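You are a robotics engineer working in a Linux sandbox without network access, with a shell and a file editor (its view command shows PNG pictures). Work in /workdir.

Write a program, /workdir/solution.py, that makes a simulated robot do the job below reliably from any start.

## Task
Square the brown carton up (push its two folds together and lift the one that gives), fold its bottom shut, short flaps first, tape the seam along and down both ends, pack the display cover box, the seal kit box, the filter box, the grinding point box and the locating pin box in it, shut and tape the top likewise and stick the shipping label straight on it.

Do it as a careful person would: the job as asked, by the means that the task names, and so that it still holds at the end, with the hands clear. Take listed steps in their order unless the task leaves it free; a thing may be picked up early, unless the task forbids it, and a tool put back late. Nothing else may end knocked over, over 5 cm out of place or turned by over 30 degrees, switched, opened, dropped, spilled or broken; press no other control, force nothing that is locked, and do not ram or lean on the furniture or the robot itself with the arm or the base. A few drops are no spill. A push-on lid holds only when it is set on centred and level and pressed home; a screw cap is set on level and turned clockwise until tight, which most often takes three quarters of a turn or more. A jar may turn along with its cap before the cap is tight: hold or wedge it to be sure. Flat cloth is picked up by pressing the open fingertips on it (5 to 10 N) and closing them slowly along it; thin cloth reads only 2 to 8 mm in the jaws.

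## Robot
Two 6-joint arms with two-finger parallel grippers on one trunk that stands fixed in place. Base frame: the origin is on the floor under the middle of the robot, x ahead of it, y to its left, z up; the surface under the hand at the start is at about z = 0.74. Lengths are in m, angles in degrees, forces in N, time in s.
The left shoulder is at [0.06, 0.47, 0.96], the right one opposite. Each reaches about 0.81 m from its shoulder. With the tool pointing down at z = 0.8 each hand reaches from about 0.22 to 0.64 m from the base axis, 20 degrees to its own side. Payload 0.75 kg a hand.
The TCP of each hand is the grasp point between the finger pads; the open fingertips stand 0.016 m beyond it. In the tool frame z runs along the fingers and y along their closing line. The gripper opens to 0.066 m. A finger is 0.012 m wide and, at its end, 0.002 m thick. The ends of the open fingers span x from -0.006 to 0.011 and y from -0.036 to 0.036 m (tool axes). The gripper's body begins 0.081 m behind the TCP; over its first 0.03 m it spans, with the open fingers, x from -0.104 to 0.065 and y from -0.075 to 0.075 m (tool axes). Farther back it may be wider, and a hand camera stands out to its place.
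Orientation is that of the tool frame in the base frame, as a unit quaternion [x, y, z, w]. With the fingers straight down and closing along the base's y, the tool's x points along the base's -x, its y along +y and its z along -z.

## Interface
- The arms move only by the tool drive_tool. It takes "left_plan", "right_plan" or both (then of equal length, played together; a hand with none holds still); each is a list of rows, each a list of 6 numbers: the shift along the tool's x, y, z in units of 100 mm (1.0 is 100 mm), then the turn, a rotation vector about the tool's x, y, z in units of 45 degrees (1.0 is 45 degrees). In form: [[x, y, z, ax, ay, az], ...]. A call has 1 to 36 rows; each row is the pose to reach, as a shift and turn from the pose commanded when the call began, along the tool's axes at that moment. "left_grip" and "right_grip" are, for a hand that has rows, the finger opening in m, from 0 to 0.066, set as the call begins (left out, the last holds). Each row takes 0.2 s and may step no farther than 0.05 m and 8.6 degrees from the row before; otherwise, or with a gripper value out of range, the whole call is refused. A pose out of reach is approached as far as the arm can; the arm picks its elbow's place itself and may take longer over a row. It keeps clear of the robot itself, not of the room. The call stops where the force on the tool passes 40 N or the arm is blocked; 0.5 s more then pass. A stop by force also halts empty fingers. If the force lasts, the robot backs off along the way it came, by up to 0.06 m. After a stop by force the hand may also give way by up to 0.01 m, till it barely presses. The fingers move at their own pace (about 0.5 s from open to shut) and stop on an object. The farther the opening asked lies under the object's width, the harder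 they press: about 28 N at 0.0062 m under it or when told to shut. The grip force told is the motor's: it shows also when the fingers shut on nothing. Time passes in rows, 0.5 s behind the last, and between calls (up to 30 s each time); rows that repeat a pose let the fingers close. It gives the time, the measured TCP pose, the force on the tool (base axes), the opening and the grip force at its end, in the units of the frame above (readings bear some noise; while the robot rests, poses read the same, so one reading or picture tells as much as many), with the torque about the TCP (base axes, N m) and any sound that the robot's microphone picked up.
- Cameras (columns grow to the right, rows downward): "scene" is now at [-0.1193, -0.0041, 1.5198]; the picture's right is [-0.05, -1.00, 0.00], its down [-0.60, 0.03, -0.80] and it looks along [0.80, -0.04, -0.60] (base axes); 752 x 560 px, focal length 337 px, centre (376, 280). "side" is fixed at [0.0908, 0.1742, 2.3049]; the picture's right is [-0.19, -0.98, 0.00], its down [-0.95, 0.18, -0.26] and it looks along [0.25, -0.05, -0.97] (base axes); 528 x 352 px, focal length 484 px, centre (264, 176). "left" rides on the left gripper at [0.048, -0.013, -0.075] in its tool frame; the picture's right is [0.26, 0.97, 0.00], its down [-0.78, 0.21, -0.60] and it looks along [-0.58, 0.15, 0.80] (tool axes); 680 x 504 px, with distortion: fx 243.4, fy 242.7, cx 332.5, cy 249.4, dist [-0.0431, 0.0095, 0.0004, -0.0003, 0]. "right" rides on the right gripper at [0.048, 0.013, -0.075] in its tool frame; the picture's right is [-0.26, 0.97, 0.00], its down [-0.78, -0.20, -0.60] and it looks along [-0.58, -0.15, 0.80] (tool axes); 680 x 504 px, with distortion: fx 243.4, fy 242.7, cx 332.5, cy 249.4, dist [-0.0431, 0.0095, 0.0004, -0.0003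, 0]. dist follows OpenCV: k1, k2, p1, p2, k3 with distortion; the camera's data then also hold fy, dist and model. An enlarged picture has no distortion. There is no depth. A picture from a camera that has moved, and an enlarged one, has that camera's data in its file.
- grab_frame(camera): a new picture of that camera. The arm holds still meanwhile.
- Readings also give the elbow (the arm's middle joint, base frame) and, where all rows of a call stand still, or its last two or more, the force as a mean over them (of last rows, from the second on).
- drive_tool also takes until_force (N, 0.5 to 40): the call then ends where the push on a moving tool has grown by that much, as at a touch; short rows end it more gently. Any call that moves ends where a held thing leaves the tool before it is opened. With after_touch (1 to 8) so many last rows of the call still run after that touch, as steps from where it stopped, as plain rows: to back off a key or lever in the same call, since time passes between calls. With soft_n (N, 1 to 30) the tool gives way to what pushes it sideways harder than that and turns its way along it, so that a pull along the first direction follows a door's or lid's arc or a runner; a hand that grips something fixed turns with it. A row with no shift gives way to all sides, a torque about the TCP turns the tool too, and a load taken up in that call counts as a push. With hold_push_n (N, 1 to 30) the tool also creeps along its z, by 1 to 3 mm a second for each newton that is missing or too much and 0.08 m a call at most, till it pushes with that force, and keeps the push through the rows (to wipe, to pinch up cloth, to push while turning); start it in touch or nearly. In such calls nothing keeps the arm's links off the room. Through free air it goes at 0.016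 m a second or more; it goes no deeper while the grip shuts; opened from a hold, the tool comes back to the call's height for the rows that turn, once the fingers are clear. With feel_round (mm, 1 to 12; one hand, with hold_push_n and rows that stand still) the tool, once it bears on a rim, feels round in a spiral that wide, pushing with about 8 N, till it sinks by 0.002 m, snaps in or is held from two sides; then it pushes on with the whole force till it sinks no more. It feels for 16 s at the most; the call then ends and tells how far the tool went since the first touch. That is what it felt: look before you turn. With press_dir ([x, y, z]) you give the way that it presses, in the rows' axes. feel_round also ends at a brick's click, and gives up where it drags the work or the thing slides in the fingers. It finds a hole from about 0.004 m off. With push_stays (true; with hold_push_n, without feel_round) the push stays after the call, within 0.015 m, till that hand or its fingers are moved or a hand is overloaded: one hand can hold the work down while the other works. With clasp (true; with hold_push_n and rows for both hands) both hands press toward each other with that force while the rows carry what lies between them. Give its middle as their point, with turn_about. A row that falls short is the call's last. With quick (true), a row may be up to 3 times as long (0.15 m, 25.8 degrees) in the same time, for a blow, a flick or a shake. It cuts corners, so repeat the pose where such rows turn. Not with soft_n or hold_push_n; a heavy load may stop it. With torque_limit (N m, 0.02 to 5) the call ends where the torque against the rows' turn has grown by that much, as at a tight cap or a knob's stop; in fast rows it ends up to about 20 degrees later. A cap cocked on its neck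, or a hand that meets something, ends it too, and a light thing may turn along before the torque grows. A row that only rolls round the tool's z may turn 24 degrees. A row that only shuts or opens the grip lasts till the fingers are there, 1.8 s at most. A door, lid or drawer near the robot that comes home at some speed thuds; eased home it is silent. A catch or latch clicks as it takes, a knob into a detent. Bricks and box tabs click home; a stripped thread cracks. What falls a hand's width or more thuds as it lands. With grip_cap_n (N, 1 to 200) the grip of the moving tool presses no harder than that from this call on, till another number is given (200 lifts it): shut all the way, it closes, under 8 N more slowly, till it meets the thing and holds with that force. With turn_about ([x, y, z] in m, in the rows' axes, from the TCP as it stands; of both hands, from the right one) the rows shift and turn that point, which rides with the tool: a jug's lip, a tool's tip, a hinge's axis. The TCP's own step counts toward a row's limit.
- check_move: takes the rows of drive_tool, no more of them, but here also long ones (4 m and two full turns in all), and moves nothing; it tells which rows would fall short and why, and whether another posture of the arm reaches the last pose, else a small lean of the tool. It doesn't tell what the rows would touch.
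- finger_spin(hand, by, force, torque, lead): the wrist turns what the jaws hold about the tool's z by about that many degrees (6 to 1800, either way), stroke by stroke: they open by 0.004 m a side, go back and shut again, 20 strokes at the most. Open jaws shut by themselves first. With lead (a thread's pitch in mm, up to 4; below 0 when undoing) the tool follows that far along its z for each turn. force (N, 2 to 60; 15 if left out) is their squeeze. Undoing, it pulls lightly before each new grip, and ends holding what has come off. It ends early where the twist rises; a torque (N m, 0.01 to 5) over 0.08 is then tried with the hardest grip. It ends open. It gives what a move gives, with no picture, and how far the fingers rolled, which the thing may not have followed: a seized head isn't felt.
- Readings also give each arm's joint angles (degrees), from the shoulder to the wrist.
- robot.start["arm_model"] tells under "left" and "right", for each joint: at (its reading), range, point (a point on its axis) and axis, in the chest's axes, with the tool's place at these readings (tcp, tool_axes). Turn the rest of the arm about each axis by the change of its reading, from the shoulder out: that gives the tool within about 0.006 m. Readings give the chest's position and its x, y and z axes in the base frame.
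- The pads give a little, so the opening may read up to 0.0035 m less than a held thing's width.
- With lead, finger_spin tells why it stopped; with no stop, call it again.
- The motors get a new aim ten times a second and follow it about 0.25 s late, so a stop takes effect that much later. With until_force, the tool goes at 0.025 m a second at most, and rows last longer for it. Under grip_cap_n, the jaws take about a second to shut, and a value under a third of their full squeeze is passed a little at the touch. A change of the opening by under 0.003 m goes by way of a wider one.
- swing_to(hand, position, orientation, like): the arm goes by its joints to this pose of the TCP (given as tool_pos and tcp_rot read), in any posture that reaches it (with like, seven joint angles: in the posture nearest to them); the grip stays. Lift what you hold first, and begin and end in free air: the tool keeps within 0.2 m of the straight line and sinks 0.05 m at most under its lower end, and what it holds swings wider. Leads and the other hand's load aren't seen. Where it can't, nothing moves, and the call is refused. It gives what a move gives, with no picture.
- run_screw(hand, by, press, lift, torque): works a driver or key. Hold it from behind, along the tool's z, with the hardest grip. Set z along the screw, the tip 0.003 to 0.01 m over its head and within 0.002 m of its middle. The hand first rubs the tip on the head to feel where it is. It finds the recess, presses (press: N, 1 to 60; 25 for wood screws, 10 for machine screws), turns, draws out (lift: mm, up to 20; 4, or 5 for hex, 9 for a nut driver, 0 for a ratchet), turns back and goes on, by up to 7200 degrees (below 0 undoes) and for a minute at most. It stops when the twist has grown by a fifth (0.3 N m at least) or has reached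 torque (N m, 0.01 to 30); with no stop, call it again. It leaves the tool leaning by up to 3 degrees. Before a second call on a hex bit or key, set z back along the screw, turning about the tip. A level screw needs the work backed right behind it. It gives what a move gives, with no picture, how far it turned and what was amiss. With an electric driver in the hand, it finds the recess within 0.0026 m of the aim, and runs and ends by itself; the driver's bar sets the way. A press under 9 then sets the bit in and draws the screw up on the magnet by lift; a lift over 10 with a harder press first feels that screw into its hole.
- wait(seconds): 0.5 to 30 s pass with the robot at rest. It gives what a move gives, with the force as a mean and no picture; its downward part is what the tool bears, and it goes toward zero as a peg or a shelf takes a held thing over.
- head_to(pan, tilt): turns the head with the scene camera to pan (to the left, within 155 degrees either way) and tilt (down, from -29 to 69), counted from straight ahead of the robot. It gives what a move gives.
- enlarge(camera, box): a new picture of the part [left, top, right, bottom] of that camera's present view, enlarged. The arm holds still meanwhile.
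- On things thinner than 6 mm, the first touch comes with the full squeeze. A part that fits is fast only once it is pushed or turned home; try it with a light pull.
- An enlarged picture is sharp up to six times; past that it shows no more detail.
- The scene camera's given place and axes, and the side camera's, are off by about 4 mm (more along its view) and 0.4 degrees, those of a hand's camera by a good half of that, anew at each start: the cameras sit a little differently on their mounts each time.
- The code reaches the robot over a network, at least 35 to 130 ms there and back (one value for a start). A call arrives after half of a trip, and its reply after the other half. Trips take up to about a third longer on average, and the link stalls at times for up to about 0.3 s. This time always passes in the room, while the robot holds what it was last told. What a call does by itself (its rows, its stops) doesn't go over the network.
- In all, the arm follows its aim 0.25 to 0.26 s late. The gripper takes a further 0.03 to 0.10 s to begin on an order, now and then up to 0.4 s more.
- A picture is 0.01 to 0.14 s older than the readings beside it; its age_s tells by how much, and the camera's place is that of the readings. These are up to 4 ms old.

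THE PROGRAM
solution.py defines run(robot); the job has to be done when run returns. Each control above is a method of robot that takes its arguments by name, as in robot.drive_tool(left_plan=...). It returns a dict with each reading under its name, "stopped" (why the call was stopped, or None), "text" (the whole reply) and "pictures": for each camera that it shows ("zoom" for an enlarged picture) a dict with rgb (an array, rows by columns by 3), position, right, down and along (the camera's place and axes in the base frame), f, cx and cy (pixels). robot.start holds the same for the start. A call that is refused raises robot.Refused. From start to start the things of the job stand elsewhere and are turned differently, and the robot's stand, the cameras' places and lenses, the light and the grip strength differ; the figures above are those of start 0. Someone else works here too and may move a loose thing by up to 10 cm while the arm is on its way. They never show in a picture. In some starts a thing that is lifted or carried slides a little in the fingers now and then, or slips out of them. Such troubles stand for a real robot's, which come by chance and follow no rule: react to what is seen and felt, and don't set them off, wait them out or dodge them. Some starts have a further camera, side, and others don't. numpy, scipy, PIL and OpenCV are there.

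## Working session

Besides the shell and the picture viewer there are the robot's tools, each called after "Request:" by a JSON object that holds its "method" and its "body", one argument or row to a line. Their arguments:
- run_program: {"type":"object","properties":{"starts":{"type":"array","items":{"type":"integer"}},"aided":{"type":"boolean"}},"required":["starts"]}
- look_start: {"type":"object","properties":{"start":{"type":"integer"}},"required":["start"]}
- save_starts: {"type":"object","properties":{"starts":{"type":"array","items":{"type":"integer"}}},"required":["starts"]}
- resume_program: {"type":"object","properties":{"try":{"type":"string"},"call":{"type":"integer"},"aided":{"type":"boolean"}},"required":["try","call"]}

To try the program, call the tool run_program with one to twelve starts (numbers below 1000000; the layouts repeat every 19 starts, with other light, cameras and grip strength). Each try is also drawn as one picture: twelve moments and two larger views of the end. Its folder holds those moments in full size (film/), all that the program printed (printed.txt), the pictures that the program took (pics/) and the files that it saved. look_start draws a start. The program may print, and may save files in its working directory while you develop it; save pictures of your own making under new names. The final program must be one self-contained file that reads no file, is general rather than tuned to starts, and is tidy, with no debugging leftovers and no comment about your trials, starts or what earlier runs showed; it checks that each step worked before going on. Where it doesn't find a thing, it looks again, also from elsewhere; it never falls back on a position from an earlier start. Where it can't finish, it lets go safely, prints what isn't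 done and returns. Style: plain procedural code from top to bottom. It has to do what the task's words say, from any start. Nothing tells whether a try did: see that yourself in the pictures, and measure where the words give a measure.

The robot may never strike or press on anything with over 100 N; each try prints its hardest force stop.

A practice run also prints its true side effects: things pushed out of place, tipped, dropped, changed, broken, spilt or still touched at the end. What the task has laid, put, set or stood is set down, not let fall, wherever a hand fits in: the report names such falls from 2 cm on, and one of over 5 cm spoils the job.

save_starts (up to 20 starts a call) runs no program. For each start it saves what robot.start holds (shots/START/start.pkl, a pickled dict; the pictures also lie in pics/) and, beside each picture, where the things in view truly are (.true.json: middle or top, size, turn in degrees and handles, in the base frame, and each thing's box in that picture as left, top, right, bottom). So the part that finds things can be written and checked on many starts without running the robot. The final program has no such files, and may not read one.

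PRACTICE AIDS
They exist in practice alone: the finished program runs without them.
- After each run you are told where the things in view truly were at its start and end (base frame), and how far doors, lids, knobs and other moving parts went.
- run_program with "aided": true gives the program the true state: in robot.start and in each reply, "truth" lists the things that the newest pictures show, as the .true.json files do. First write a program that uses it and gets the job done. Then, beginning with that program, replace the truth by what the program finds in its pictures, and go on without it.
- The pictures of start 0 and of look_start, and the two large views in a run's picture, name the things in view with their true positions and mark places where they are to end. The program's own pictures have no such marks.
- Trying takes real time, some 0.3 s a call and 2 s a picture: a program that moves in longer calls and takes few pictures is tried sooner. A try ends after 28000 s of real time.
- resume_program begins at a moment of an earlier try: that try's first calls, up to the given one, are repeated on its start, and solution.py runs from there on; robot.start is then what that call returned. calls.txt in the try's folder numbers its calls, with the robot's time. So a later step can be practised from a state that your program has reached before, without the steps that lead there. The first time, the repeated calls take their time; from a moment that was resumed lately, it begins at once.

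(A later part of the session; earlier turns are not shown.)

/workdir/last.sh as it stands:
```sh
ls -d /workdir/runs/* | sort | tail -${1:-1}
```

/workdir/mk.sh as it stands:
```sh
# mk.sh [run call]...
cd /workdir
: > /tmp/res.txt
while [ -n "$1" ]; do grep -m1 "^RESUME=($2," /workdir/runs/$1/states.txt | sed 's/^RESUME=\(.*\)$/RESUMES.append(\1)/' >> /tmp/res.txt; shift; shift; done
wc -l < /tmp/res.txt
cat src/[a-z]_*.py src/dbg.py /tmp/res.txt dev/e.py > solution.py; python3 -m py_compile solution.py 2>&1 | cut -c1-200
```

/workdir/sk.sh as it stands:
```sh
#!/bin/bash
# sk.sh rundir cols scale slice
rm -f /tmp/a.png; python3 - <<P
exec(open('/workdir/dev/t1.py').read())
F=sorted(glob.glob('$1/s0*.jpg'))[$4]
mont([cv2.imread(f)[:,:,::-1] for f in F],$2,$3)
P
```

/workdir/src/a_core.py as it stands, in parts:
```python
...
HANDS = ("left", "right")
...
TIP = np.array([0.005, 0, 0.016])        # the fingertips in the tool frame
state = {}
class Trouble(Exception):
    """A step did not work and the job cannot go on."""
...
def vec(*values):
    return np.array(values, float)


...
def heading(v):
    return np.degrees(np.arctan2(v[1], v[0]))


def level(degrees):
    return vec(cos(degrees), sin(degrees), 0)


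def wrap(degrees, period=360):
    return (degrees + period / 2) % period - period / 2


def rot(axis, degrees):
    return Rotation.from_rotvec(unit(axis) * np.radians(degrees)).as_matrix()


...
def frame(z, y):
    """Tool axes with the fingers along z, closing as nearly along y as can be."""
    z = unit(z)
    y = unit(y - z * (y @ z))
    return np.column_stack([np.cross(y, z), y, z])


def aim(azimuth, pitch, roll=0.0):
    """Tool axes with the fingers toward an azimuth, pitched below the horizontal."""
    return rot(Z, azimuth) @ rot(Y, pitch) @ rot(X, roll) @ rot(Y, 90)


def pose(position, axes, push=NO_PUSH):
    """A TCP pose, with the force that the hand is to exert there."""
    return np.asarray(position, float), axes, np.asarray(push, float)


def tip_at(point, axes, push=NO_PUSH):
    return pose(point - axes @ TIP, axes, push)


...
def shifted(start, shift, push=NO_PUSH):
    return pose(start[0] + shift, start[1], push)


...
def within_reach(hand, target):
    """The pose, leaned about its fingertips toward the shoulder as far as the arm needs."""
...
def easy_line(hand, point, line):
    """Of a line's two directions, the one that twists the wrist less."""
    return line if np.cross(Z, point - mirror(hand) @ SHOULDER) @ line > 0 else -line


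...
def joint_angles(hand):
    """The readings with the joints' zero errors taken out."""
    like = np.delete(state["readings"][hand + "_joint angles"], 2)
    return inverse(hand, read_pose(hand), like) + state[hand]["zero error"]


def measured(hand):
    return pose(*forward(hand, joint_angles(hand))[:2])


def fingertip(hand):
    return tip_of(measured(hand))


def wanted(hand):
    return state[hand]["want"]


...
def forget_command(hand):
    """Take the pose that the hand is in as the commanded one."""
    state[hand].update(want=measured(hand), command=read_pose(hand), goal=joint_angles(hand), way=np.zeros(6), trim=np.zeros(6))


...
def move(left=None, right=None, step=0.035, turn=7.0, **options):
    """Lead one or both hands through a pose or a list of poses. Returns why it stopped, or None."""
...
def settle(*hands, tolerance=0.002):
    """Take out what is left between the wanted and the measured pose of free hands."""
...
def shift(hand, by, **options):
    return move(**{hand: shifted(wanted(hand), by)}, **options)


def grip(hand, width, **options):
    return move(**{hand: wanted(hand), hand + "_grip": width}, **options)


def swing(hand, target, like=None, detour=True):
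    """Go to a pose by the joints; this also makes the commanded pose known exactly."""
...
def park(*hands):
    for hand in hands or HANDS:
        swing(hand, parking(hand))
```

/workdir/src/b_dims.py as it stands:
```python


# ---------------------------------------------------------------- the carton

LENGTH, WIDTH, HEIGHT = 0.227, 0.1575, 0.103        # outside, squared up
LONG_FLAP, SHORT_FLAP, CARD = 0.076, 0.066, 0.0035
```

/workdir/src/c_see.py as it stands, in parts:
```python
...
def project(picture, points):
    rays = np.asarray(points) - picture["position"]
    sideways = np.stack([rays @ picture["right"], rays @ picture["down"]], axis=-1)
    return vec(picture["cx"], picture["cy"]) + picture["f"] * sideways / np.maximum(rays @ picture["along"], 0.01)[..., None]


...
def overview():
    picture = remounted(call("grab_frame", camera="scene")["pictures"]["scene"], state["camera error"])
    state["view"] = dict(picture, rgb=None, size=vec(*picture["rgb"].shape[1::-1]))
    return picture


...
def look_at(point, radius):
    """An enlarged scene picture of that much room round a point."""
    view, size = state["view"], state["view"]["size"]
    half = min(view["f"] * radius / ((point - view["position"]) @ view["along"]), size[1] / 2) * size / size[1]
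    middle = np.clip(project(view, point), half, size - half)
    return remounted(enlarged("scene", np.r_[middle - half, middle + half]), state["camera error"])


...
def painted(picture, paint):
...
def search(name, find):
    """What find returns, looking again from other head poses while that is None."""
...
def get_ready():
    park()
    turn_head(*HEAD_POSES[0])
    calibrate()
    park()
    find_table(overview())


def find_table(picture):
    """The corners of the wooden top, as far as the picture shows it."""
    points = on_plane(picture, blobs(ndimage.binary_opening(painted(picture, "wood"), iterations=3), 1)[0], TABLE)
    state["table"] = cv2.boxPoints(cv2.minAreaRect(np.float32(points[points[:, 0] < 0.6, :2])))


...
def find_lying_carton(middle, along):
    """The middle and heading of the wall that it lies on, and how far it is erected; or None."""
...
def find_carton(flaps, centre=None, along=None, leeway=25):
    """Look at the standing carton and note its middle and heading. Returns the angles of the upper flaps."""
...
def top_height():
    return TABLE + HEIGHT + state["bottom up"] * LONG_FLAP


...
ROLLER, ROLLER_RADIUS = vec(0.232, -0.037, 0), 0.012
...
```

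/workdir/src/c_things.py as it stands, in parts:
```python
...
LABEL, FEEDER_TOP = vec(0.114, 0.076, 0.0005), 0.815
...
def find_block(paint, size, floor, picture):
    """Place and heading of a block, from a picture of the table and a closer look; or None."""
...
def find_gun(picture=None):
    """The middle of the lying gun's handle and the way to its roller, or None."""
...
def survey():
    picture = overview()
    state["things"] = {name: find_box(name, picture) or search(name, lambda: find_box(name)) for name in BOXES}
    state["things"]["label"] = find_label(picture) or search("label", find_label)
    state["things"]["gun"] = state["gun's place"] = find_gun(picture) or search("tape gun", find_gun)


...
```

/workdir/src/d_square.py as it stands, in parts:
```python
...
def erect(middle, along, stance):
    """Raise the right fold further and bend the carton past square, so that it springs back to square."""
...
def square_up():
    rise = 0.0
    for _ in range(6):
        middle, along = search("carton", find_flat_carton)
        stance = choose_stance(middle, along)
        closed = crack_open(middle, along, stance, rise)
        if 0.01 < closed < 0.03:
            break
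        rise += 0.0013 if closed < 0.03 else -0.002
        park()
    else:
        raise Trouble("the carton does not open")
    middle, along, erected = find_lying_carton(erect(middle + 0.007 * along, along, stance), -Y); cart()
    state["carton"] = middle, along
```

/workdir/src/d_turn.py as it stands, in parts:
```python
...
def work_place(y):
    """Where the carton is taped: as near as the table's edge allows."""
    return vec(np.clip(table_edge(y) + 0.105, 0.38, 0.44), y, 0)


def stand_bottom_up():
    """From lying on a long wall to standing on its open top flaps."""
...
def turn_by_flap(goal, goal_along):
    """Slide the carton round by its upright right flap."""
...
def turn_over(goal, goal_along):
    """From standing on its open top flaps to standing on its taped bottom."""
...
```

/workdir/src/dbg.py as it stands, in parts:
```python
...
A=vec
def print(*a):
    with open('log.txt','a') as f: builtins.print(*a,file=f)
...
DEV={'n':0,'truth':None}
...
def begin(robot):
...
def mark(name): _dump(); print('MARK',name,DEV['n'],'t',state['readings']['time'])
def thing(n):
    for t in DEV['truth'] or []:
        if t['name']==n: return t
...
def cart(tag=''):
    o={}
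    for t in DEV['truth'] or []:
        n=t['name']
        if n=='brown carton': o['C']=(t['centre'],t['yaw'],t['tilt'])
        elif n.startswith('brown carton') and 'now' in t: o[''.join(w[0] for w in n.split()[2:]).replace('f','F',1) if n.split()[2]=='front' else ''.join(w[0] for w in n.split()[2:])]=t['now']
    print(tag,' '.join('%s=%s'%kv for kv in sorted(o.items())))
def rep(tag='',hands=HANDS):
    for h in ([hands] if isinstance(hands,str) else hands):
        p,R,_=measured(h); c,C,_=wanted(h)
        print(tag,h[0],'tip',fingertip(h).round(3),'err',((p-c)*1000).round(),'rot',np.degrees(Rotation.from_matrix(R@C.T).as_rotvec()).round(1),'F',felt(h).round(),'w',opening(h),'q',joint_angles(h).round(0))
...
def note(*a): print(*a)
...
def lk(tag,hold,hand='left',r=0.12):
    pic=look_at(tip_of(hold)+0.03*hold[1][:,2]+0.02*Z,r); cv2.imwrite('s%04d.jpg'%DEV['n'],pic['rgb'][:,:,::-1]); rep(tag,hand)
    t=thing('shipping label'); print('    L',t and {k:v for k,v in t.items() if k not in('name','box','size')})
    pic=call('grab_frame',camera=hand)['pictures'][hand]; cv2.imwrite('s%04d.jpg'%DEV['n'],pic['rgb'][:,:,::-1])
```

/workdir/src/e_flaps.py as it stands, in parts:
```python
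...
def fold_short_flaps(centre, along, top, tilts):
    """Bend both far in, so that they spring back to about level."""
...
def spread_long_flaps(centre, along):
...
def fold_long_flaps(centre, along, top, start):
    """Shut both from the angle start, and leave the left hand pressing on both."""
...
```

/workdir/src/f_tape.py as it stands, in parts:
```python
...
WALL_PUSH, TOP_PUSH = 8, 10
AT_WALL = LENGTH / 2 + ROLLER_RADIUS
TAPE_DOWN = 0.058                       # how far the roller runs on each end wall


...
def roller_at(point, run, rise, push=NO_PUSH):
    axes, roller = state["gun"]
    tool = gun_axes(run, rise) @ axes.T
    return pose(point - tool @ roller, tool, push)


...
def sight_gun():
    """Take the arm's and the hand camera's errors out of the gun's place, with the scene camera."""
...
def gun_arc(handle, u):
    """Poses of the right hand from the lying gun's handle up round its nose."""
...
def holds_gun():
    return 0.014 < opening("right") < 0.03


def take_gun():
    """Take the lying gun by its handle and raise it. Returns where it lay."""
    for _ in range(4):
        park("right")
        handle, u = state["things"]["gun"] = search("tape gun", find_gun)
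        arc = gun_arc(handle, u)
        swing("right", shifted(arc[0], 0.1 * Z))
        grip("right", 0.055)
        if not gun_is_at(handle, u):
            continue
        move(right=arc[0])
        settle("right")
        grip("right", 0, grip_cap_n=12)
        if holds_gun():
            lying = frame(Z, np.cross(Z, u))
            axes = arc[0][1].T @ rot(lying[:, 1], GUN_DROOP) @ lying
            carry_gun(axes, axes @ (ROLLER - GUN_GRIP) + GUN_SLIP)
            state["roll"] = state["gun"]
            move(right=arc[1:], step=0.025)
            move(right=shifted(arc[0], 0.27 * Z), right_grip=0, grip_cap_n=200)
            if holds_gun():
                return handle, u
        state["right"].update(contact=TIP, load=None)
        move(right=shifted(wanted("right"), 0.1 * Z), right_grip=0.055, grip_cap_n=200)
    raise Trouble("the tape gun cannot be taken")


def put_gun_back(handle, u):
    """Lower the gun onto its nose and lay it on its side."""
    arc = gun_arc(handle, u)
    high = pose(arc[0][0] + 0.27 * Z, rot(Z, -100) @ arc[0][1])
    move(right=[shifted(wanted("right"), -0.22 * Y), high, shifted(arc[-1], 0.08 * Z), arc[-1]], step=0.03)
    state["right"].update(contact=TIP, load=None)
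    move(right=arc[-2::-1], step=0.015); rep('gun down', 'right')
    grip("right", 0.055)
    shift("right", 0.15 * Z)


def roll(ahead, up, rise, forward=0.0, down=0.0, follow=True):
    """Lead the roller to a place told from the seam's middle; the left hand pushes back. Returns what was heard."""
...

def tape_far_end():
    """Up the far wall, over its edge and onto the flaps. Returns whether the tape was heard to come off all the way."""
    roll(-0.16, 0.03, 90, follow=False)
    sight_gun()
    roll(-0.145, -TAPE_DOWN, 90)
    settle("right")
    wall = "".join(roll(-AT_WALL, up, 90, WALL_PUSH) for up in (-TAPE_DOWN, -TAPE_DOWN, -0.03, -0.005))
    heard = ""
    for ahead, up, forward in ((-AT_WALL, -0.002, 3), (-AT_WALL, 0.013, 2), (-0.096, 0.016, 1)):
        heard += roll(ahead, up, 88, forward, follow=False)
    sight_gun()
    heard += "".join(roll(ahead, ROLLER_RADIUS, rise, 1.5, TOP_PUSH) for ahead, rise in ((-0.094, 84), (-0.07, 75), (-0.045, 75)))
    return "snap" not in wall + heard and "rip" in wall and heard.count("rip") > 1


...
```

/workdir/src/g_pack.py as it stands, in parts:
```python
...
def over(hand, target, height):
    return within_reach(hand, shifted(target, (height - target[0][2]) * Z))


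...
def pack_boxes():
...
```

View /tmp/a.png

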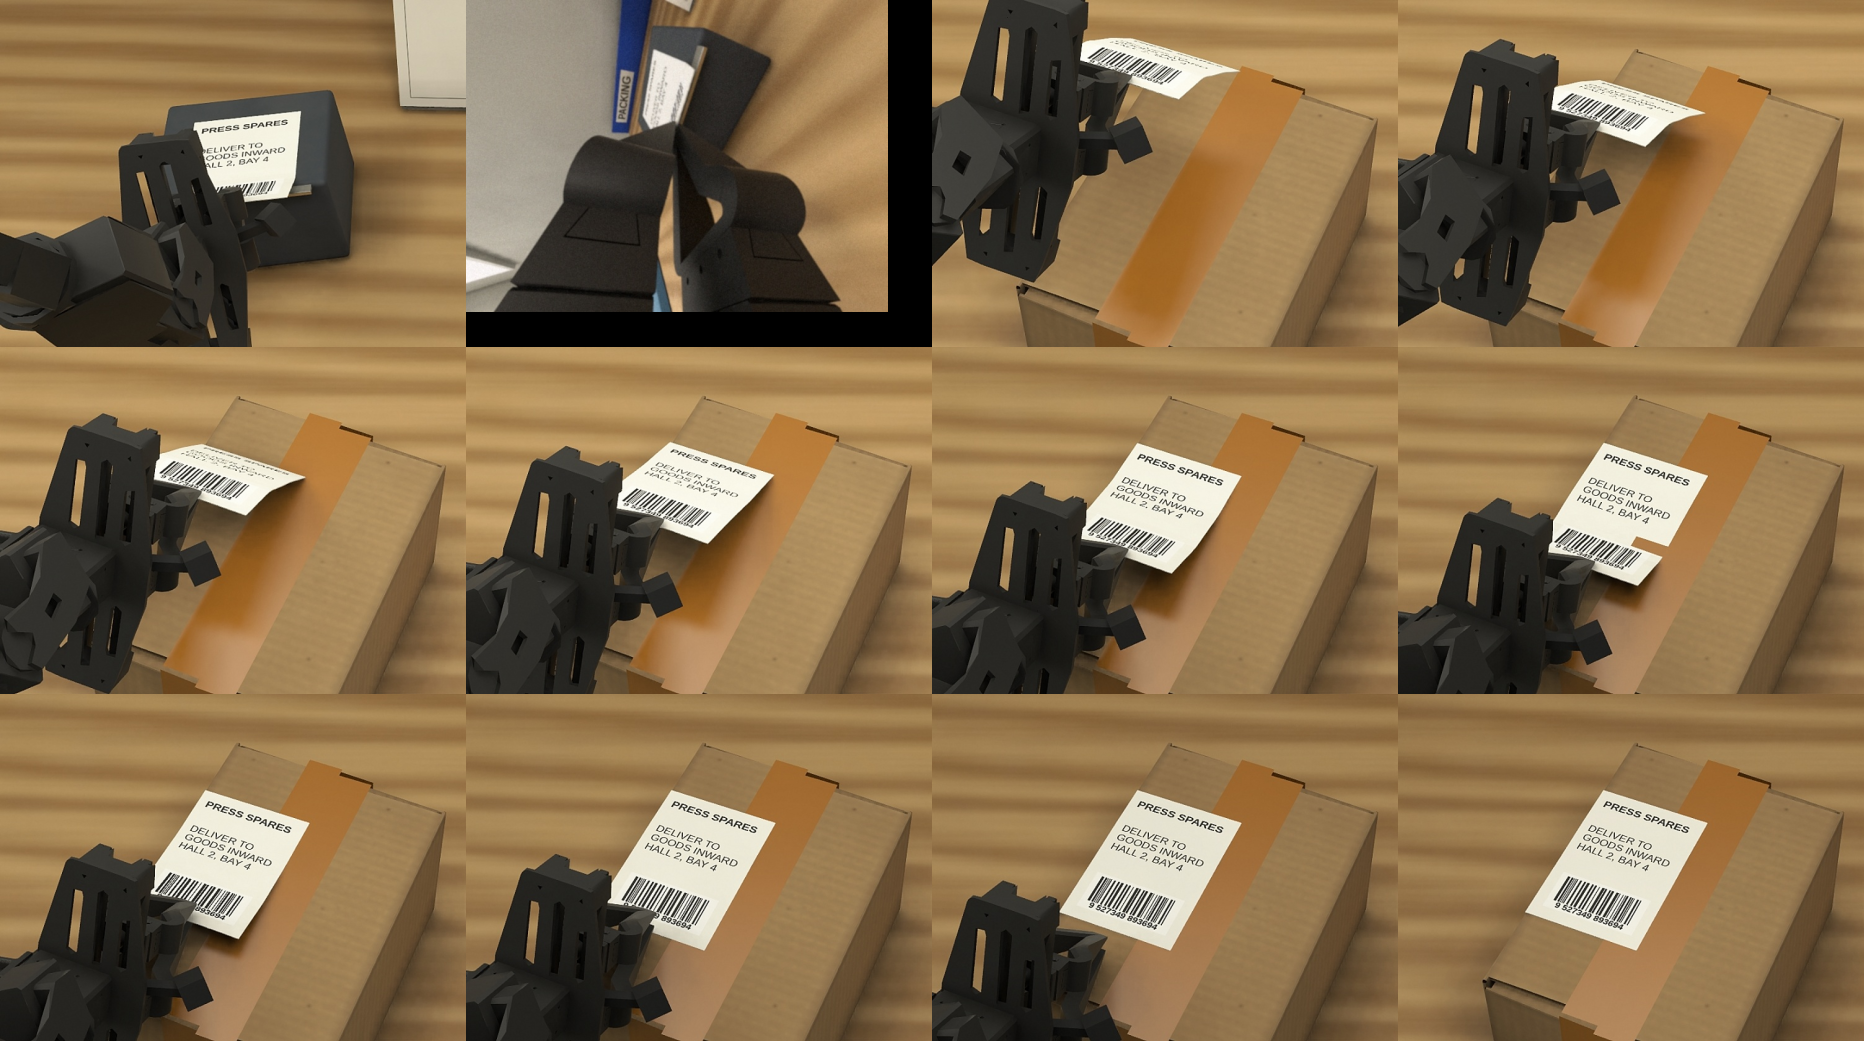

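```bash
cd /workdir; cat > src/h_label.py <<'E'


# ---------------------------------------------------------------- the label

LABEL_PITCH, LABEL_BITE = 24, 0.012
LABEL_ASIDE = 0.034                     # of its middle from the seam
WRIST_UP = vec(0, 0, 0, 30, 0, 0)       # the posture with the hand bent up from the forearm


def at_label(middle, along):
    """The left fingertips, one above the other, at the near end of a label that lies at middle."""
    return tip_at(middle - (LABEL[0] / 2 - LABEL_BITE) * along, aim(heading(along), LABEL_PITCH, -90))


def take_label(bite):
    """Pinch the end that stands out from the feeder and peel the label off."""
    place, along = search("label", find_label)
    hold = at_label(place + bite * along + (FEEDER_TOP + 0.003) * Z, along)
    swing("left", shifted(hold, 0.06 * (Z - along)), WRIST_UP)
    move(left=shifted(hold, -0.035 * along), left_grip=0.028)
    settle("left")
    move(left=hold, step=0.012)
    grip("left", 0); lk('shut', hold)
    move(left=[shifted(hold, up * Z - back * along) for up, back in ((0.015, 0), (0.04, 0.005), (0.08, 0.02), (0.13, 0.05))], step=0.015)


def holds_label():
    ahead = fingertip("left") + 0.025 * measured("left")[1][:, 2]
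    white = painted(look_at(ahead, 0.04), "white").mean(); note('white', white)
    return white > 0.08


def pressing(point, along, force=0.0):
    """The right hand's fingertips on either side of a point."""
    return within_reach("right", tip_at(point, rot(along, 15) @ frame(-Z, easy_line("right", point, along)), -force * Z))


def lay_label(middle, along):
    """Lower the hanging label, hold its far part down with the right hand and slip the left fingers out from under it."""
    end, far = at_label(middle + 0.011 * Z, along), middle + 0.03 * along
    move(left=[shifted(end, up * Z + ahead * along) for up, ahead in ((0.047, 0.013), (0.03, 0.005), (0.01, 0), (0, 0))], step=0.01)
    swing("right", pressing(far + 0.1 * Z - 0.05 * np.cross(Z, along), along))
    move(right=pressing(far + 0.012 * Z, along), right_grip=0.03)
    move(right=[pressing(far + 0.002 * Z, along), pressing(far, along, 6)], step=0.006); lk2('held')
    grip("left", 0.008)
    move(left=shifted(end, -0.03 * along), step=0.008)
    shift("left", 0.07 * Z)
    park("left")


def press_label(middle, along):
    path = []
    for ahead in (0.03, 0.01, -0.01, -0.03):
        for aside in (0, -0.025, 0.025):
            point = middle + ahead * along + aside * np.cross(Z, along)
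            path += [pressing(point + 0.012 * Z, along)] + [pressing(point, along, force) for force in (3, 7, 7, 0)] + [pressing(point + 0.012 * Z, along)]
    move(right=pressing(fingertip("right") + 0.012 * Z, along), right_grip=0.036)
    move(right=path + [pressing(middle + 0.1 * Z, along)], step=0.015)


def stick_label():
    centre, along = state["carton"]
    middle = centre + LABEL_ASIDE * np.cross(Z, along) + (top_height() + 0.001) * Z
    for bite in (0, 0.004, -0.003, 0.007):
        take_label(bite)
        swing("left", at_label(middle + 0.1 * Z + 0.015 * along, along), joint_angles("left"))
        settle("left")
        if holds_label():
            break
        park("left")
    else:
        raise Trouble("the label cannot be taken")
    lay_label(middle, along); lk2('laid')
    press_label(middle, along)
    park(); lk2('pressed')
    place, lying = search("label", lambda: find_block("white", LABEL, top_height(), overview()))
    note('LABEL', place - middle, heading(lying) - heading(along))
    if np.linalg.norm((place - middle)[:2]) > 0.03 or abs(wrap(heading(lying) - heading(along), 180)) > 6:
        raise Trouble("the label is not straight in its place")
E
cat > src/z_run.py <<'E'


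# ---------------------------------------------------------------- the job

def shut_short_flaps(tilts, long_flaps):
    for _ in range(3):
        fold_short_flaps(*state["carton"], top_height(), tilts)
        park()
        if min(find_carton((85, 85, long_flaps, long_flaps))[:2]) > 68:
            return
    raise Trouble("the short flaps do not stay down")


def shut_bottom():
    stand_bottom_up(); mark('stood')
    shut_short_flaps((45, 45), 0); mark('short')
    turn_by_flap(work_place(-0.03), level(WORK_HEADING))
    find_carton((85, 85, 0, 0))
    fold_long_flaps(*state["carton"], top_height(), 0)


def pack():
    turn_over(work_place(0.01), level(WORK_HEADING)); mark('over')
    spread_long_flaps(*state["carton"])
    park()
    if max(find_carton((0, 0, SPREAD, SPREAD))[2:]) > SPREAD + 20:
        raise Trouble("the long flaps do not stay open")
    mark('spread')
    pack_boxes()


def shut_top():
    find_carton((0, 0, SPREAD, SPREAD))
    shut_short_flaps((35, 15), SPREAD); mark('short')
    fold_long_flaps(*state["carton"], top_height(), SPREAD)


def let_go():
    """Lay the gun down if it is held, and take the hands out of the way."""
    if state["right"]["load"] and holds_gun():
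        shift("right", 0.08 * Z)
        put_gun_back()
    for hand in HANDS:
        state[hand].update(contact=TIP, load=None)
        forget_command(hand)
        move(**{hand: over(hand, wanted(hand), 1.0)})
    park()


STEPS = (("finding the things", get_ready), ("squaring up", square_up), ("shutting the bottom", shut_bottom),
         ("taping the bottom", tape_seam), ("packing", pack), ("shutting the top", shut_top),
         ("taping the top", tape_seam), ("labelling", stick_label))


def run(robot):
    begin(robot)
    for done, (name, step) in enumerate(STEPS):
        try:
            step(); mark(name); cart()
        except (Trouble, robot.Refused) as trouble:
            print(f"Stopped: {trouble}. Not done: {', '.join(name for name, _ in STEPS[done:])}.")
            try:
                let_go()
            except (Trouble, robot.Refused):
                print("The hands could not be taken away.")
            return
E
python3 - <<'E'
import re
s=open('src/f_tape.py').read()
s=s.replace("TAPE_DOWN = 0.058                       # how far the roller runs on each end wall\n","")
s=s.replace('''    """Take the lying gun by its handle and raise it. Returns where it lay."""''','''    """Take the lying gun by its handle and raise it."""''')
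s=s.replace('''        arc = gun_arc(handle, u)
        swing("right", shifted(arc[0], 0.1 * Z))''','''        if np.linalg.norm(handle - state["gun's place"][0]) > 0.03:
            state["gun's place"] = handle, u
        arc = gun_arc(handle, u)
        swing("right", shifted(arc[0], 0.1 * Z))''')
s=s.replace('''            if holds_gun():
                return handle, u
''','''            move(right=pose(wanted("right")[0], rot(Z, -100) @ wanted("right")[1]))
            if holds_gun():
                return
''')
s=s.replace('''def put_gun_back(handle, u):''','''def put_gun_back():''').replace('''    arc = gun_arc(handle, u)
    high =''','''    arc = gun_arc(*state["gun's place"])
    high =''').replace('move(right=[shifted(wanted("right"), -0.22 * Y), high,','move(right=[high,')
a=s.index('def tape_far_end'); 
s=s[:a]+'''def run_down_wall(ahead, rise, push):
    """Roll down an end wall, to about its middle. Returns how far, and whether the tape was heard to come off."""
    first = "rip" in roll(ahead, -0.027, rise, push) + roll(ahead, -0.027, rise, push)
    for up in (-0.034, -0.04, -0.046, -0.052):
        more = "rip" in roll(ahead, up, rise, push)
        if first and more:
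            return up, True
        first = first or more
    return up, False


def tape_far_end():
    """The far wall, its edge and the start of the seam. Returns whether the tape was heard to come off all the way."""
    centre, along = state["carton"]
    ready = roller_at(centre + 0.16 * along + (top_height() + 0.03) * Z, -along, 90)
    move(right=[shifted(ready, -0.1 * Y), ready])
    sight_gun()
    roll(-0.145, -0.027, 90)
    settle("right")
    _, stuck = run_down_wall(-AT_WALL, 90, WALL_PUSH)
    roll(-AT_WALL, -0.027, 90, WALL_PUSH, follow=False)
    heard = roll(-AT_WALL, -0.005, 90, WALL_PUSH)
    for ahead, up, forward in ((-AT_WALL, -0.002, 3), (-AT_WALL, 0.013, 2), (-0.096, 0.016, 1)):
        heard += roll(ahead, up, 88, forward, follow=False)
    sight_gun()
    heard += "".join(roll(ahead, ROLLER_RADIUS, rise, 1.5, TOP_PUSH) for ahead, rise in ((-0.094, 84), (-0.07, 75), (-0.045, 75)))
    return stuck and "snap" not in heard and heard.count("rip") > 2


def tape_near_end():
    """The rest of the seam and the near wall, then the cut. Returns whether the strip was heard to stay whole."""
    heard = "".join(roll(ahead, ROLLER_RADIUS, 75, 1.5, TOP_PUSH, follow=ahead > 0.04) for ahead in (-0.015, 0.015, 0.04, 0.065))
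    heard += "".join(roll(0.09, ROLLER_RADIUS, rise, 0, 9) for rise in (75, 50, 30))
    for ahead, up, down in ((0.106, 0.012, 7), (0.116, 0.014, 1), (0.13, 0.01, 0)):
        heard += roll(ahead, up, 30, 0, down)
    heard += "".join(roll(AT_WALL, -0.006, 30, -push) for push in (0, 3.5, 5.5, 7))
    up, stuck = run_down_wall(AT_WALL, 30, -7); note('near wall', up, stuck)
    cut_tape(up)
    return "snap" not in heard


def cut_tape(up):
    """Tip the gun until its blade meets the tape, and draw it away."""
    for rise in (38, 45, 52, 60):
        if "snap" in roll(AT_WALL, up, rise, -5, follow=False):
            break
    roll(0.16, up, rise, follow=False)
    roll(0.17, 0.05, 60)


def hold_beside_seam():
    centre, along = state["carton"]
    left = np.cross(Z, along)
    axes, point = aim(heading(-left), 35), centre + top_height() * Z + 0.03 * along + 0.058 * left
    move(left=[shifted(measured("left"), 0.04 * Z), tip_at(point + 0.04 * Z, axes), tip_at(point, axes),
               tip_at(point, axes, -18 * Z)], step=0.025)


def tape_shows():
    """Whether the scene camera sees tape all along the seam and on the near wall: it is redder than the card beside it."""
    centre, along = state["carton"]
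    top, right = centre + top_height() * Z, np.cross(along, Z)
    picture = look_at(top - 0.03 * along, 0.15)
    light = cv2.GaussianBlur(np.float32(picture["rgb"]) + 5, (0, 0), 2)
    spots = np.array([top + ahead * along for ahead in np.linspace(-0.095, 0.095, 11)]
                     + [top - LENGTH / 2 * along - down * Z for down in (0.016, 0.03)])

    def redness(aside):
        column, row = (project(picture, spots + aside * right) - 0.5).T
        return ndimage.map_coordinates(light[..., 0] / light[..., 1], (row, column), order=1, mode="nearest")

    contrast = np.maximum(redness(0.006), redness(0.014)) / redness(0.055); note('tape shows', contrast.round(2)); cv2.imwrite('s%04d.jpg' % DEV['n'], picture['rgb'][:, :, ::-1])
    return (contrast > 1.04).all()


def tape_seam():
    """One strip along the seam and down both ends, while the left hand holds the flaps shut."""
    shut, beside, taped = (90, 90, 90, 90), False, False
    park("right")
    find_carton(shut, leeway=2)
    take_gun(); mark('gun')
    for _ in range(4):
        if not holds_gun():
            raise Trouble("the tape gun is lost")
        if tape_far_end():
            if not beside:
                hold_beside_seam()
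                beside = True
            find_carton(shut, leeway=2); cart(); mark('aside')
            taped = tape_near_end()
        else:
            roll(-0.045, 0.06, 75); note('FAR END FAILED')
        shift("right", -0.22 * Y)
        find_carton(shut, leeway=2)
        taped = taped and tape_shows(); note('TAPED', taped); mark('taped')
        if taped:
            break
    put_gun_back()
    shift("left", 0.1 * Z)
    park(); note(state["gun's place"], find_gun())
    if not taped or min(find_carton(shut)[2:]) < 78:
        raise Trouble("the tape does not hold")
'''
open('src/f_tape.py','w').write(s)

s=open('src/c_see.py').read()
s=s.replace('''    find_table(overview())

''','''    find_table(overview())
    survey()

''',1)
open('src/c_see.py','w').write(s)
s=open('src/b_dims.py').read()
s+='''WORK_HEADING = -25                      # of the seam while it is taped
SPREAD = -60                            # where the top's long flaps rest during packing
'''
open('src/b_dims.py','w').write(s)
s=open('src/d_square.py').read()
s=s.replace('''    middle, along, erected = find_lying_carton(erect(middle + 0.007 * along, along, stance), -Y); cart()
''','''    end = erect(middle + 0.007 * along, along, stance)
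    middle, along, erected = search("carton", lambda: find_lying_carton(end, -Y)); cart()
    if abs(erected - 90) > 12:
        raise Trouble("the carton does not stay square")
''')
open('src/d_square.py','w').write(s)
E
cat >> src/dbg.py <<'E'
def lk2(tag):
    C,al=state['carton']; pic=look_at(C+0.85*Z+0.03*np.cross(Z,al),0.13); cv2.imwrite('s%04d.jpg'%DEV['n'],pic['rgb'][:,:,::-1]); rep(tag)
    t=thing('shipping label')
    if t: d=A(*t['centre'])-C; print('    L %.0f %.0f'%(1000*d@al,1000*d@np.cross(Z,al)),{k:v for k,v in t.items() if k not in('name','box','size')})
E
cat > dev/e.py <<'E'
def run(robot):
    begin(robot); stick_label()
E
./mk.sh 072_start1 450
```

```text
1
```

Request:
{"method": "resume_program", "body": {
  "try": "072_start1",
  "call": 450,
  "aided": true
}}

```text
start 1: the program ran to its end; ended at 690 s after 32 calls; force stops 0; side effects: none; picture: runs/078_start1/film.png
truly, at the start (base frame, m): display cover box middle [0.549, 0.441, 0.752], turned 48.0 degrees; brown carton inside top [0.444, 0.165, 0.818], turned -87.0 degrees; seal kit box middle [0.703, 0.211, 0.752], turned 19.0 degrees; filter box middle [0.455, 0.586, 0.758], turned 146.0 degrees; grinding point box middle [0.44, 0.333, 0.751], turned 132.0 degrees; locating pin box middle [0.478, -0.398, 0.754], turned -130.0 degrees; shipping label middle [0.673, 0.417, 0.815], turned -80.0 degrees; brown carton back bottom flap middle [0.408, 0.013, 0.751], turned to 0.0 degrees (shut 90.0, open 0.0); brown carton front bottom flap middle [0.4, 0.163, 0.742], turned to 0.0 degrees (shut 90.0, open 0.0); brown carton back wall middle [0.497, 0.018, 0.751], turned to 178.0 degrees (shut 90.0, open 0.0); brown carton left bottom flap middle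 [0.402, 0.198, 0.748], turned to 0.0 degrees (shut 90.0, open 0.0); brown carton left wall middle [0.487, 0.202, 0.748], turned to 2.0 degrees (shut 90.0, open 0.0); brown carton back top flap middle [0.585, 0.022, 0.751], turned to 0.0 degrees (shut 90.0, open 0.0); brown carton front top flap middle [0.577, 0.172, 0.742], turned to 0.0 degrees (shut 90.0, open 0.0); brown carton left top flap middle [0.572, 0.207, 0.748], turned to 0.0 degrees (shut 90.0, open 0.0); label feeder middle [0.699, 0.421, 0.777], turned -80.0 degrees
truly, at the end (base frame, m): brown carton middle [0.381, -0.058, 0.792], turned 157.0 degrees; shipping label middle [0.429, 0.046, 0.845], turned -113.0 degrees; label feeder middle [0.699, 0.421, 0.777], turned -80.0 degrees
truly, parts that move: brown carton back bottom flap turns from 90 (shut) to 0 (open) degrees: 0 at the start, 0 to 0 on the way, 0 at the end; brown carton front bottom flap turns from 90 (shut) to 0 (open) degrees: 0 at the start, 0 to 0 on the way, 0 at the end; brown carton back wall turns from 90 (shut) to 0 (open) degrees: 178 at the start, 87.7 to 178 on the way, 87.7 at the end; brown carton left bottom flap turns from 90 (shut) to 0 (open) degrees: 0 at the start, 0 to 0 on the way, 0 at the end; brown carton left wall turns from 90 (shut) to 0 (open) degrees: 2 at the start, 2 to 92.3 on the way, 92.3 at the end; brown carton back top flap turns from 90 (shut) to 0 (open) degrees: 0 at the start, 0 to 90.3 on the way, 90.3 at the end; brown carton front top flap turns from 90 (shut) to 0 (open) degrees: 0 at the start, 0 to 90.2 on the way, 90.2 at the end; brown carton left top flap turns from 90 (shut) to 0 (open) degrees: 0 at the start, 0 to 90.4 on the way, 90.3 at the end
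```

```bash
cd /workdir; cat $(./last.sh)/log.txt | cut -c1-150; ./sk.sh $(./last.sh) 4 0.62 "-4:"
```

```text
block white [ 0.6674  0.4197 10.5853] 0.7
shut l tip [0.626 0.411 0.823] err [ 3. -0.  4.] rot [ 0.2 -0.9  0. ] F [-10.   1.   9.] w 0.0 q [ 14.  37. 112.  36. -40.  71.]
    L {'centre': [0.675, 0.417, 0.822], 'yaw': -79.0, 'tilt': 0, 'foot_top_z': [0.815, 0.829]}
white 0.1573969414893617
held l tip [0.387 0.061 0.854] err [-0. -1. -1.] rot [ 0.1 -0.   0.2] F [ 0. -2.  1.] w 0.0 q [ 66.  29. 118.  61. -45.  59.]
held r tip [0.455 0.033 0.844] err [-0.  1.  0.] rot [ 0.3  0.1 -0.2] F [-4. -5. 10.] w 0.0302 q [ 51.  51.  50.   5.  58. -18.]
    L 2 36 {'centre': [0.431, 0.045, 0.853], 'yaw': -113.0, 'tilt': 1, 'foot_top_z': [0.844, 0.861]}
laid l tip [0.355 0.56  1.004] err [ 0.  0. -0.] rot [0.1 0.1 0.1] F [ 2.  0. -2.] w 0.0082 q [-17.  -8. 107.  -0.  81. -17.]
laid r tip [0.455 0.033 0.844] err [-1.  1.  0.] rot [ 0.2  0.2 -0. ] F [-4. -6. 10.] w 0.0302 q [ 50.  51.  50.   5.  58. -18.]
    L 0 36 {'centre': [0.429, 0.045, 0.846], 'yaw': -113.0, 'tilt': 0, 'foot_top_z': [0.844, 0.848]}
pressed l tip [0.356 0.56  1.003] err [ 1. -0. -1.] rot [-0.2  0.1 -0.1] F [-0. -0.  1.] w 0.0082 q [-17.  -8. 107.   0.  81. -17.]
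pressed r tip [ 0.356 -0.561  1.004] err [ 1. -1.  0.] rot [-0.3  0.   0.3] F [ 6. -1.  1.] w 0.0361 q [-17.  -8. 107.  -0.  81. -17.]
    L -0 36 {'centre': [0.429, 0.046, 0.845], 'yaw': -113.0, 'tilt': 0, 'foot_top_z': [0.844, 0.845]}
block white [  0.4284   0.0494 157.5669] 0.67
LABEL [ 0.0002  0.0058 -0.844 ] 180.56421705946414
```

View /tmp/a.png

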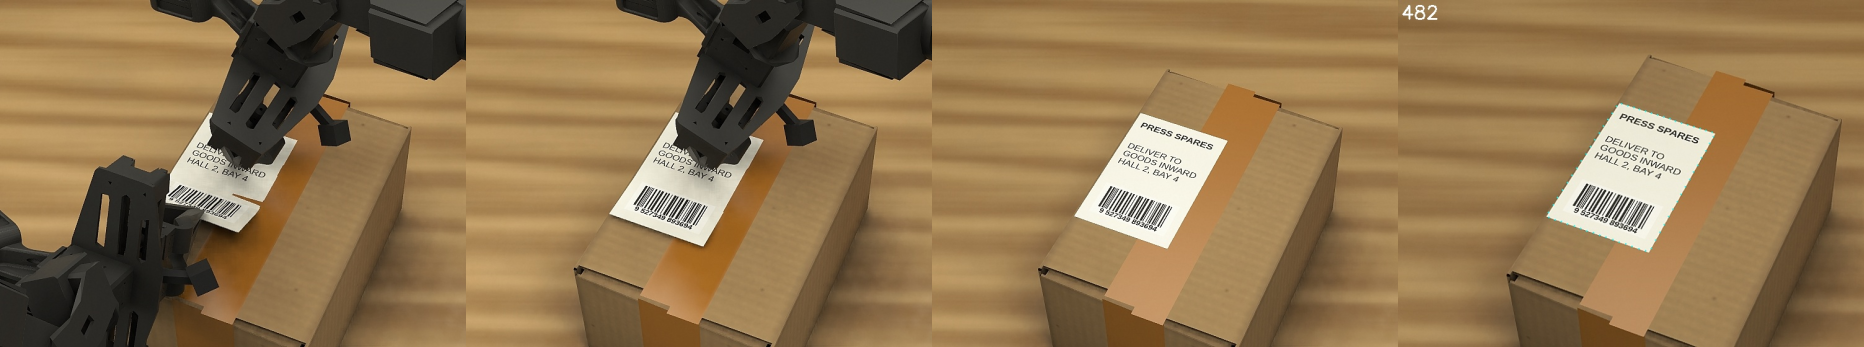

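```bash
cd /workdir; : > dev/e.py; ./mk.sh
```

```text
0
```

Request:
{"method": "run_program", "body": {
  "starts": [21,22,27,31],
  "aided": true
}}

```text
start 21: the program ran to its end; ended at 699 s after 488 calls; force stops 0; side effects: none; picture: runs/079_start21/film.png
truly, at the start (base frame, m): brown carton middle [0.465, 0.125, 0.742], turned -90.0 degrees; display cover box middle [0.344, 0.31, 0.752], turned -98.0 degrees; brown carton inside top [0.42, 0.125, 0.818], turned -90.0 degrees; seal kit box middle [0.67, 0.221, 0.752], turned -18.0 degrees; filter box middle [0.489, 0.428, 0.758], turned -147.0 degrees; grinding point box middle [0.357, 0.568, 0.751], turned 152.0 degrees; locating pin box middle [0.484, -0.443, 0.754], turned -180.0 degrees; shipping label middle [0.6, 0.37, 0.815], turned -90.0 degrees; brown carton back bottom flap middle [0.376, -0.025, 0.751], turned to 0.0 degrees (shut 90.0, open 0.0); brown carton back wall middle [0.465, -0.025, 0.751], turned to 178.0 degrees (shut 90.0, open 0.0); brown carton front bottom flap middle [0.376, 0.125, 0.742], turned to 0.0 degrees (shut 90.0, open 0.0); brown carton left bottom flap middle [0.38, 0.16, 0.748], turned to 0.0 degrees (shut 90.0, open 0.0); brown carton left wall middle [0.465, 0.16, 0.748], turned to 2.0 degrees (shut 90.0, open 0.0); brown carton back top flap middle [0.554, -0.025, 0.751], turned to 0.0 degrees (shut 90.0, open 0.0); brown carton front top flap middle [0.554, 0.125, 0.742], turned to 0.0 degrees (shut 90.0, open 0.0); brown carton left top flap middle [0.55, 0.16, 0.748], turned to 0.0 degrees (shut 90.0, open 0.0)
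truly, at the end (base frame, m): brown carton middle [0.355, -0.053, 0.792], turned 158.0 degrees; display cover box middle [0.39, 0.015, 0.755], turned -117.0 degrees; brown carton inside top [0.384, 0.018, 0.748], turned 158.0 degrees; seal kit box middle [0.458, 0.007, 0.76], turned -27.0 degrees; filter box middle [0.404, 0.05, 0.785], turned -116.0 degrees; grinding point box middle [0.332, 0.056, 0.758], turned 64.0 degrees; locating pin box middle [0.381, -0.016, 0.781], turned 161.0 degrees; shipping label middle [0.403, 0.045, 0.845], turned -115.0 degrees; label feeder middle [0.626, 0.37, 0.777], turned -90.0 degrees; red tape gun middle [0.499, -0.274, 0.769], turned 14.0 degrees
truly, parts that move: brown carton back bottom flap turns from 90 (shut) to 0 (open) degrees: 0 at the start, 0 to 90.3 on the way, 90 at the end; brown carton back wall turns from 90 (shut) to 0 (open) degrees: 178 at the start, 45 to 178 on the way, 87.7 at the end; brown carton front bottom flap turns from 90 (shut) to 0 (open) degrees: 0 at the start, -1.1 to 90.4 on the way, 90 at the end; brown carton left bottom flap turns from 90 (shut) to 0 (open) degrees: 0 at the start, 0 to 148.2 on the way, 89.7 at the end; brown carton left wall turns from 90 (shut) to 0 (open) degrees: 2 at the start, 2 to 135 on the way, 92.3 at the end; brown carton back top flap turns from 90 (shut) to 0 (open) degrees: 0 at the start, -117.2 to 90.4 on the way, 90.3 at the end; brown carton front top flap turns from 90 (shut) to 0 (open) degrees: 0 at the start, -117.6 to 90.4 on the way, 90.2 at the end; brown carton left top flap turns from 90 (shut) to 0 (open) degrees: 0 at the start, 0 to 150.3 on the way, 91.1 at the end

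start 22: the program ran to its end; ended at 381 s after 302 calls; force stops 0; side effects: none; picture: runs/079_start22/film.png
truly, at the start (base frame, m): brown carton middle [0.462, 0.083, 0.742], turned -81.0 degrees; display cover box middle [0.542, 0.395, 0.752], turned 147.0 degrees; brown carton inside top [0.418, 0.076, 0.818], turned -81.0 degrees; seal kit box middle [0.595, 0.288, 0.752], turned -13.0 degrees; filter box middle [0.68, 0.16, 0.758], turned 85.0 degrees; grinding point box middle [0.583, 0.532, 0.751], turned -148.0 degrees; locating pin box middle [0.517, -0.459, 0.754], turned -40.0 degrees; shipping label middle [0.709, 0.37, 0.815], turned -80.0 degrees; brown carton back bottom flap middle [0.396, -0.079, 0.751], turned to 0.0 degrees (shut 90.0, open 0.0); brown carton front bottom flap middle [0.374, 0.069, 0.742], turned to 0.0 degrees (shut 90.0, open 0.0); brown carton left bottom flap middle [0.373, 0.105, 0.748], turned to 0.0 degrees (shut 90.0, open 0.0); brown carton back wall middle [0.484, -0.066, 0.751], turned to 178.0 degrees (shut 90.0, open 0.0); brown carton left wall middle [0.457, 0.117, 0.748], turned to 2.0 degrees (shut 90.0, open 0.0); brown carton back top flap middle [0.572, -0.052, 0.751], turned to 0.0 degrees (shut 90.0, open 0.0); brown carton front top flap middle [0.55, 0.096, 0.742], turned to 0.0 degrees (shut 90.0, open 0.0); brown carton left top flap middle [0.54, 0.13, 0.748], turned to 0.0 degrees (shut 90.0, open 0.0)
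truly, at the end (base frame, m): brown carton middle [0.343, -0.095, 0.866], turned -10.0 degrees; display cover box middle [0.542, 0.395, 0.752], turned 147.0 degrees; brown carton inside top [0.355, -0.02, 0.911], turned -10.0 degrees; seal kit box middle [0.595, 0.288, 0.752], turned -13.0 degrees; filter box middle [0.68, 0.16, 0.758], turned 85.0 degrees; grinding point box middle [0.583, 0.532, 0.751], turned -148.0 degrees; locating pin box middle [0.517, -0.459, 0.754], turned -40.0 degrees; shipping label middle [0.709, 0.37, 0.815], turned -80.0 degrees
truly, parts that move: brown carton back bottom flap turns from 90 (shut) to 0 (open) degrees: 0 at the start, 0 to 90.6 on the way, 90.5 at the end; brown carton front bottom flap turns from 90 (shut) to 0 (open) degrees: 0 at the start, -0.8 to 90.4 on the way, 90.3 at the end; brown carton left bottom flap turns from 90 (shut) to 0 (open) degrees: 0 at the start, 0 to 147.9 on the way, 92.4 at the end; brown carton back wall turns from 90 (shut) to 0 (open) degrees: 178 at the start, 45 to 178 on the way, 91.1 at the end; brown carton left wall turns from 90 (shut) to 0 (open) degrees: 2 at the start, 2 to 135 on the way, 88.9 at the end; brown carton back top flap turns from 90 (shut) to 0 (open) degrees: 0 at the start, -3.7 to 1.2 on the way, -3.2 at the end; brown carton front top flap turns from 90 (shut) to 0 (open) degrees: 0 at the start, -0.7 to 2.6 on the way, 0.4 at the end; brown carton left top flap turns from 90 (shut) to 0 (open) degrees: 0 at the start, 0 to 0.9 on the way, 0.8 at the end

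start 27: the program ran to its end; ended at 74 s after 78 calls; force stops 0; side effects: none; picture: runs/079_start27/film.png
truly, at the start (base frame, m): brown carton middle [0.326, 0.074, 0.742], turned -93.0 degrees; display cover box middle [0.287, 0.354, 0.752], turned 143.0 degrees; brown carton inside top [0.281, 0.077, 0.818], turned -93.0 degrees; seal kit box middle [0.412, 0.31, 0.752], turned 110.0 degrees; filter box middle [0.281, 0.502, 0.758], turned 167.0 degrees; grinding point box middle [0.397, 0.41, 0.751], turned 158.0 degrees; locating pin box middle [0.263, -0.501, 0.754], turned 116.0 degrees; shipping label middle [0.521, 0.345, 0.815], turned -65.0 degrees; brown carton front bottom flap middle [0.237, 0.08, 0.742], turned to 0.0 degrees (shut 90.0, open 0.0); brown carton left wall middle [0.328, 0.109, 0.748], turned to 2.0 degrees (shut 90.0, open 0.0); brown carton back wall middle [0.317, -0.075, 0.751], turned to 178.0 degrees (shut 90.0, open 0.0); brown carton left bottom flap middle [0.243, 0.115, 0.748], turned to 0.0 degrees (shut 90.0, open 0.0); brown carton back bottom flap middle [0.228, -0.07, 0.751], turned to 0.0 degrees (shut 90.0, open 0.0); brown carton front top flap middle [0.414, 0.069, 0.742], turned to 0.0 degrees (shut 90.0, open 0.0); brown carton left top flap middle [0.413, 0.104, 0.748], turned to 0.0 degrees (shut 90.0, open 0.0); brown carton back top flap middle [0.405, -0.081, 0.751], turned to 0.0 degrees (shut 90.0, open 0.0)
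truly, at the end (base frame, m): brown carton middle [0.326, 0.074, 0.742], turned -93.0 degrees; display cover box middle [0.287, 0.354, 0.752], turned 143.0 degrees; brown carton inside top [0.281, 0.077, 0.818], turned -93.0 degrees; seal kit box middle [0.412, 0.31, 0.752], turned 110.0 degrees; filter box middle [0.281, 0.502, 0.758], turned 167.0 degrees; grinding point box middle [0.397, 0.41, 0.751], turned 158.0 degrees; locating pin box middle [0.263, -0.501, 0.754], turned 116.0 degrees; shipping label middle [0.521, 0.345, 0.815], turned -65.0 degrees; red tape gun middle [0.449, -0.344, 0.769], turned 1.0 degrees; label feeder middle [0.544, 0.357, 0.777], turned -65.0 degrees
truly, parts that move: brown carton front bottom flap turns from 90 (shut) to 0 (open) degrees: 0 at the start, 0 to 0 on the way, 0 at the end; brown carton left wall turns from 90 (shut) to 0 (open) degrees: 2 at the start, 2 to 2 on the way, 2 at the end; brown carton back wall turns from 90 (shut) to 0 (open) degrees: 178 at the start, 178 to 178 on the way, 178 at the end; brown carton left bottom flap turns from 90 (shut) to 0 (open) degrees: 0 at the start, 0 to 0 on the way, 0 at the end; brown carton back bottom flap turns from 90 (shut) to 0 (open) degrees: 0 at the start, 0 to 0 on the way, 0 at the end; brown carton front top flap turns from 90 (shut) to 0 (open) degrees: 0 at the start, 0 to 0 on the way, 0 at the end; brown carton left top flap turns from 90 (shut) to 0 (open) degrees: 0 at the start, 0 to 0 on the way, 0 at the end; brown carton back top flap turns from 90 (shut) to 0 (open) degrees: 0 at the start, 0 to 0 on the way, 0 at the end

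start 31: the program ran to its end; ended at 389 s after 298 calls; force stops 0; side effects: none; picture: runs/079_start31/film.png
truly, at the start (base frame, m): brown carton middle [0.465, 0.125, 0.742], turned -90.0 degrees; display cover box middle [0.383, 0.32, 0.752], turned -40.0 degrees; brown carton inside top [0.42, 0.125, 0.818], turned -90.0 degrees; seal kit box middle [0.651, 0.262, 0.752], turned 109.0 degrees; filter box middle [0.344, 0.464, 0.758], turned -49.0 degrees; grinding point box middle [0.521, 0.486, 0.751], turned -145.0 degrees; locating pin box middle [0.466, -0.43, 0.754], turned 52.0 degrees; shipping label middle [0.6, 0.37, 0.815], turned -90.0 degrees; brown carton back bottom flap middle [0.376, -0.025, 0.751], turned to 0.0 degrees (shut 90.0, open 0.0); brown carton front bottom flap middle [0.376, 0.125, 0.742], turned to 0.0 degrees (shut 90.0, open 0.0); brown carton left bottom flap middle [0.38, 0.16, 0.748], turned to 0.0 degrees (shut 90.0, open 0.0); brown carton back wall middle [0.465, -0.025, 0.751], turned to 178.0 degrees (shut 90.0, open 0.0); brown carton left wall middle [0.465, 0.16, 0.748], turned to 2.0 degrees (shut 90.0, open 0.0); brown carton back top flap middle [0.554, -0.025, 0.751], turned to 0.0 degrees (shut 90.0, open 0.0); label feeder middle [0.626, 0.37, 0.777], turned -90.0 degrees; brown carton front top flap middle [0.554, 0.125, 0.742], turned to 0.0 degrees (shut 90.0, open 0.0)
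truly, at the end (base frame, m): brown carton middle [0.344, -0.093, 0.866], turned -31.0 degrees; display cover box middle [0.383, 0.32, 0.752], turned -40.0 degrees; brown carton inside top [0.384, -0.027, 0.911], turned -31.0 degrees; seal kit box middle [0.651, 0.262, 0.752], turned 109.0 degrees; filter box middle [0.344, 0.464, 0.758], turned -49.0 degrees; grinding point box middle [0.521, 0.486, 0.751], turned -145.0 degrees; locating pin box middle [0.466, -0.43, 0.754], turned 52.0 degrees; shipping label middle [0.6, 0.37, 0.815], turned -90.0 degrees; label feeder middle [0.626, 0.37, 0.777], turned -90.0 degrees; red tape gun middle [0.499, -0.278, 0.769], turned 7.0 degrees
truly, parts that move: brown carton back bottom flap turns from 90 (shut) to 0 (open) degrees: 0 at the start, 0 to 90.3 on the way, 89.6 at the end; brown carton front bottom flap turns from 90 (shut) to 0 (open) degrees: 0 at the start, 0 to 90.4 on the way, 90.3 at the end; brown carton left bottom flap turns from 90 (shut) to 0 (open) degrees: 0 at the start, 0 to 148.5 on the way, 90.2 at the end; brown carton back wall turns from 90 (shut) to 0 (open) degrees: 178 at the start, 45 to 178 on the way, 87.7 at the end; brown carton left wall turns from 90 (shut) to 0 (open) degrees: 2 at the start, 2 to 135 on the way, 92.3 at the end; brown carton back top flap turns from 90 (shut) to 0 (open) degrees: 0 at the start, -3.4 to 1.8 on the way, -1.1 at the end; brown carton front top flap turns from 90 (shut) to 0 (open) degrees: 0 at the start, 0 to 3.4 on the way, 1.4 at the end; brown carton left top flap turns from 90 (shut) to 0 (open) degrees: 0 at the start, 0 to 0 on the way, -0 at the end
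```

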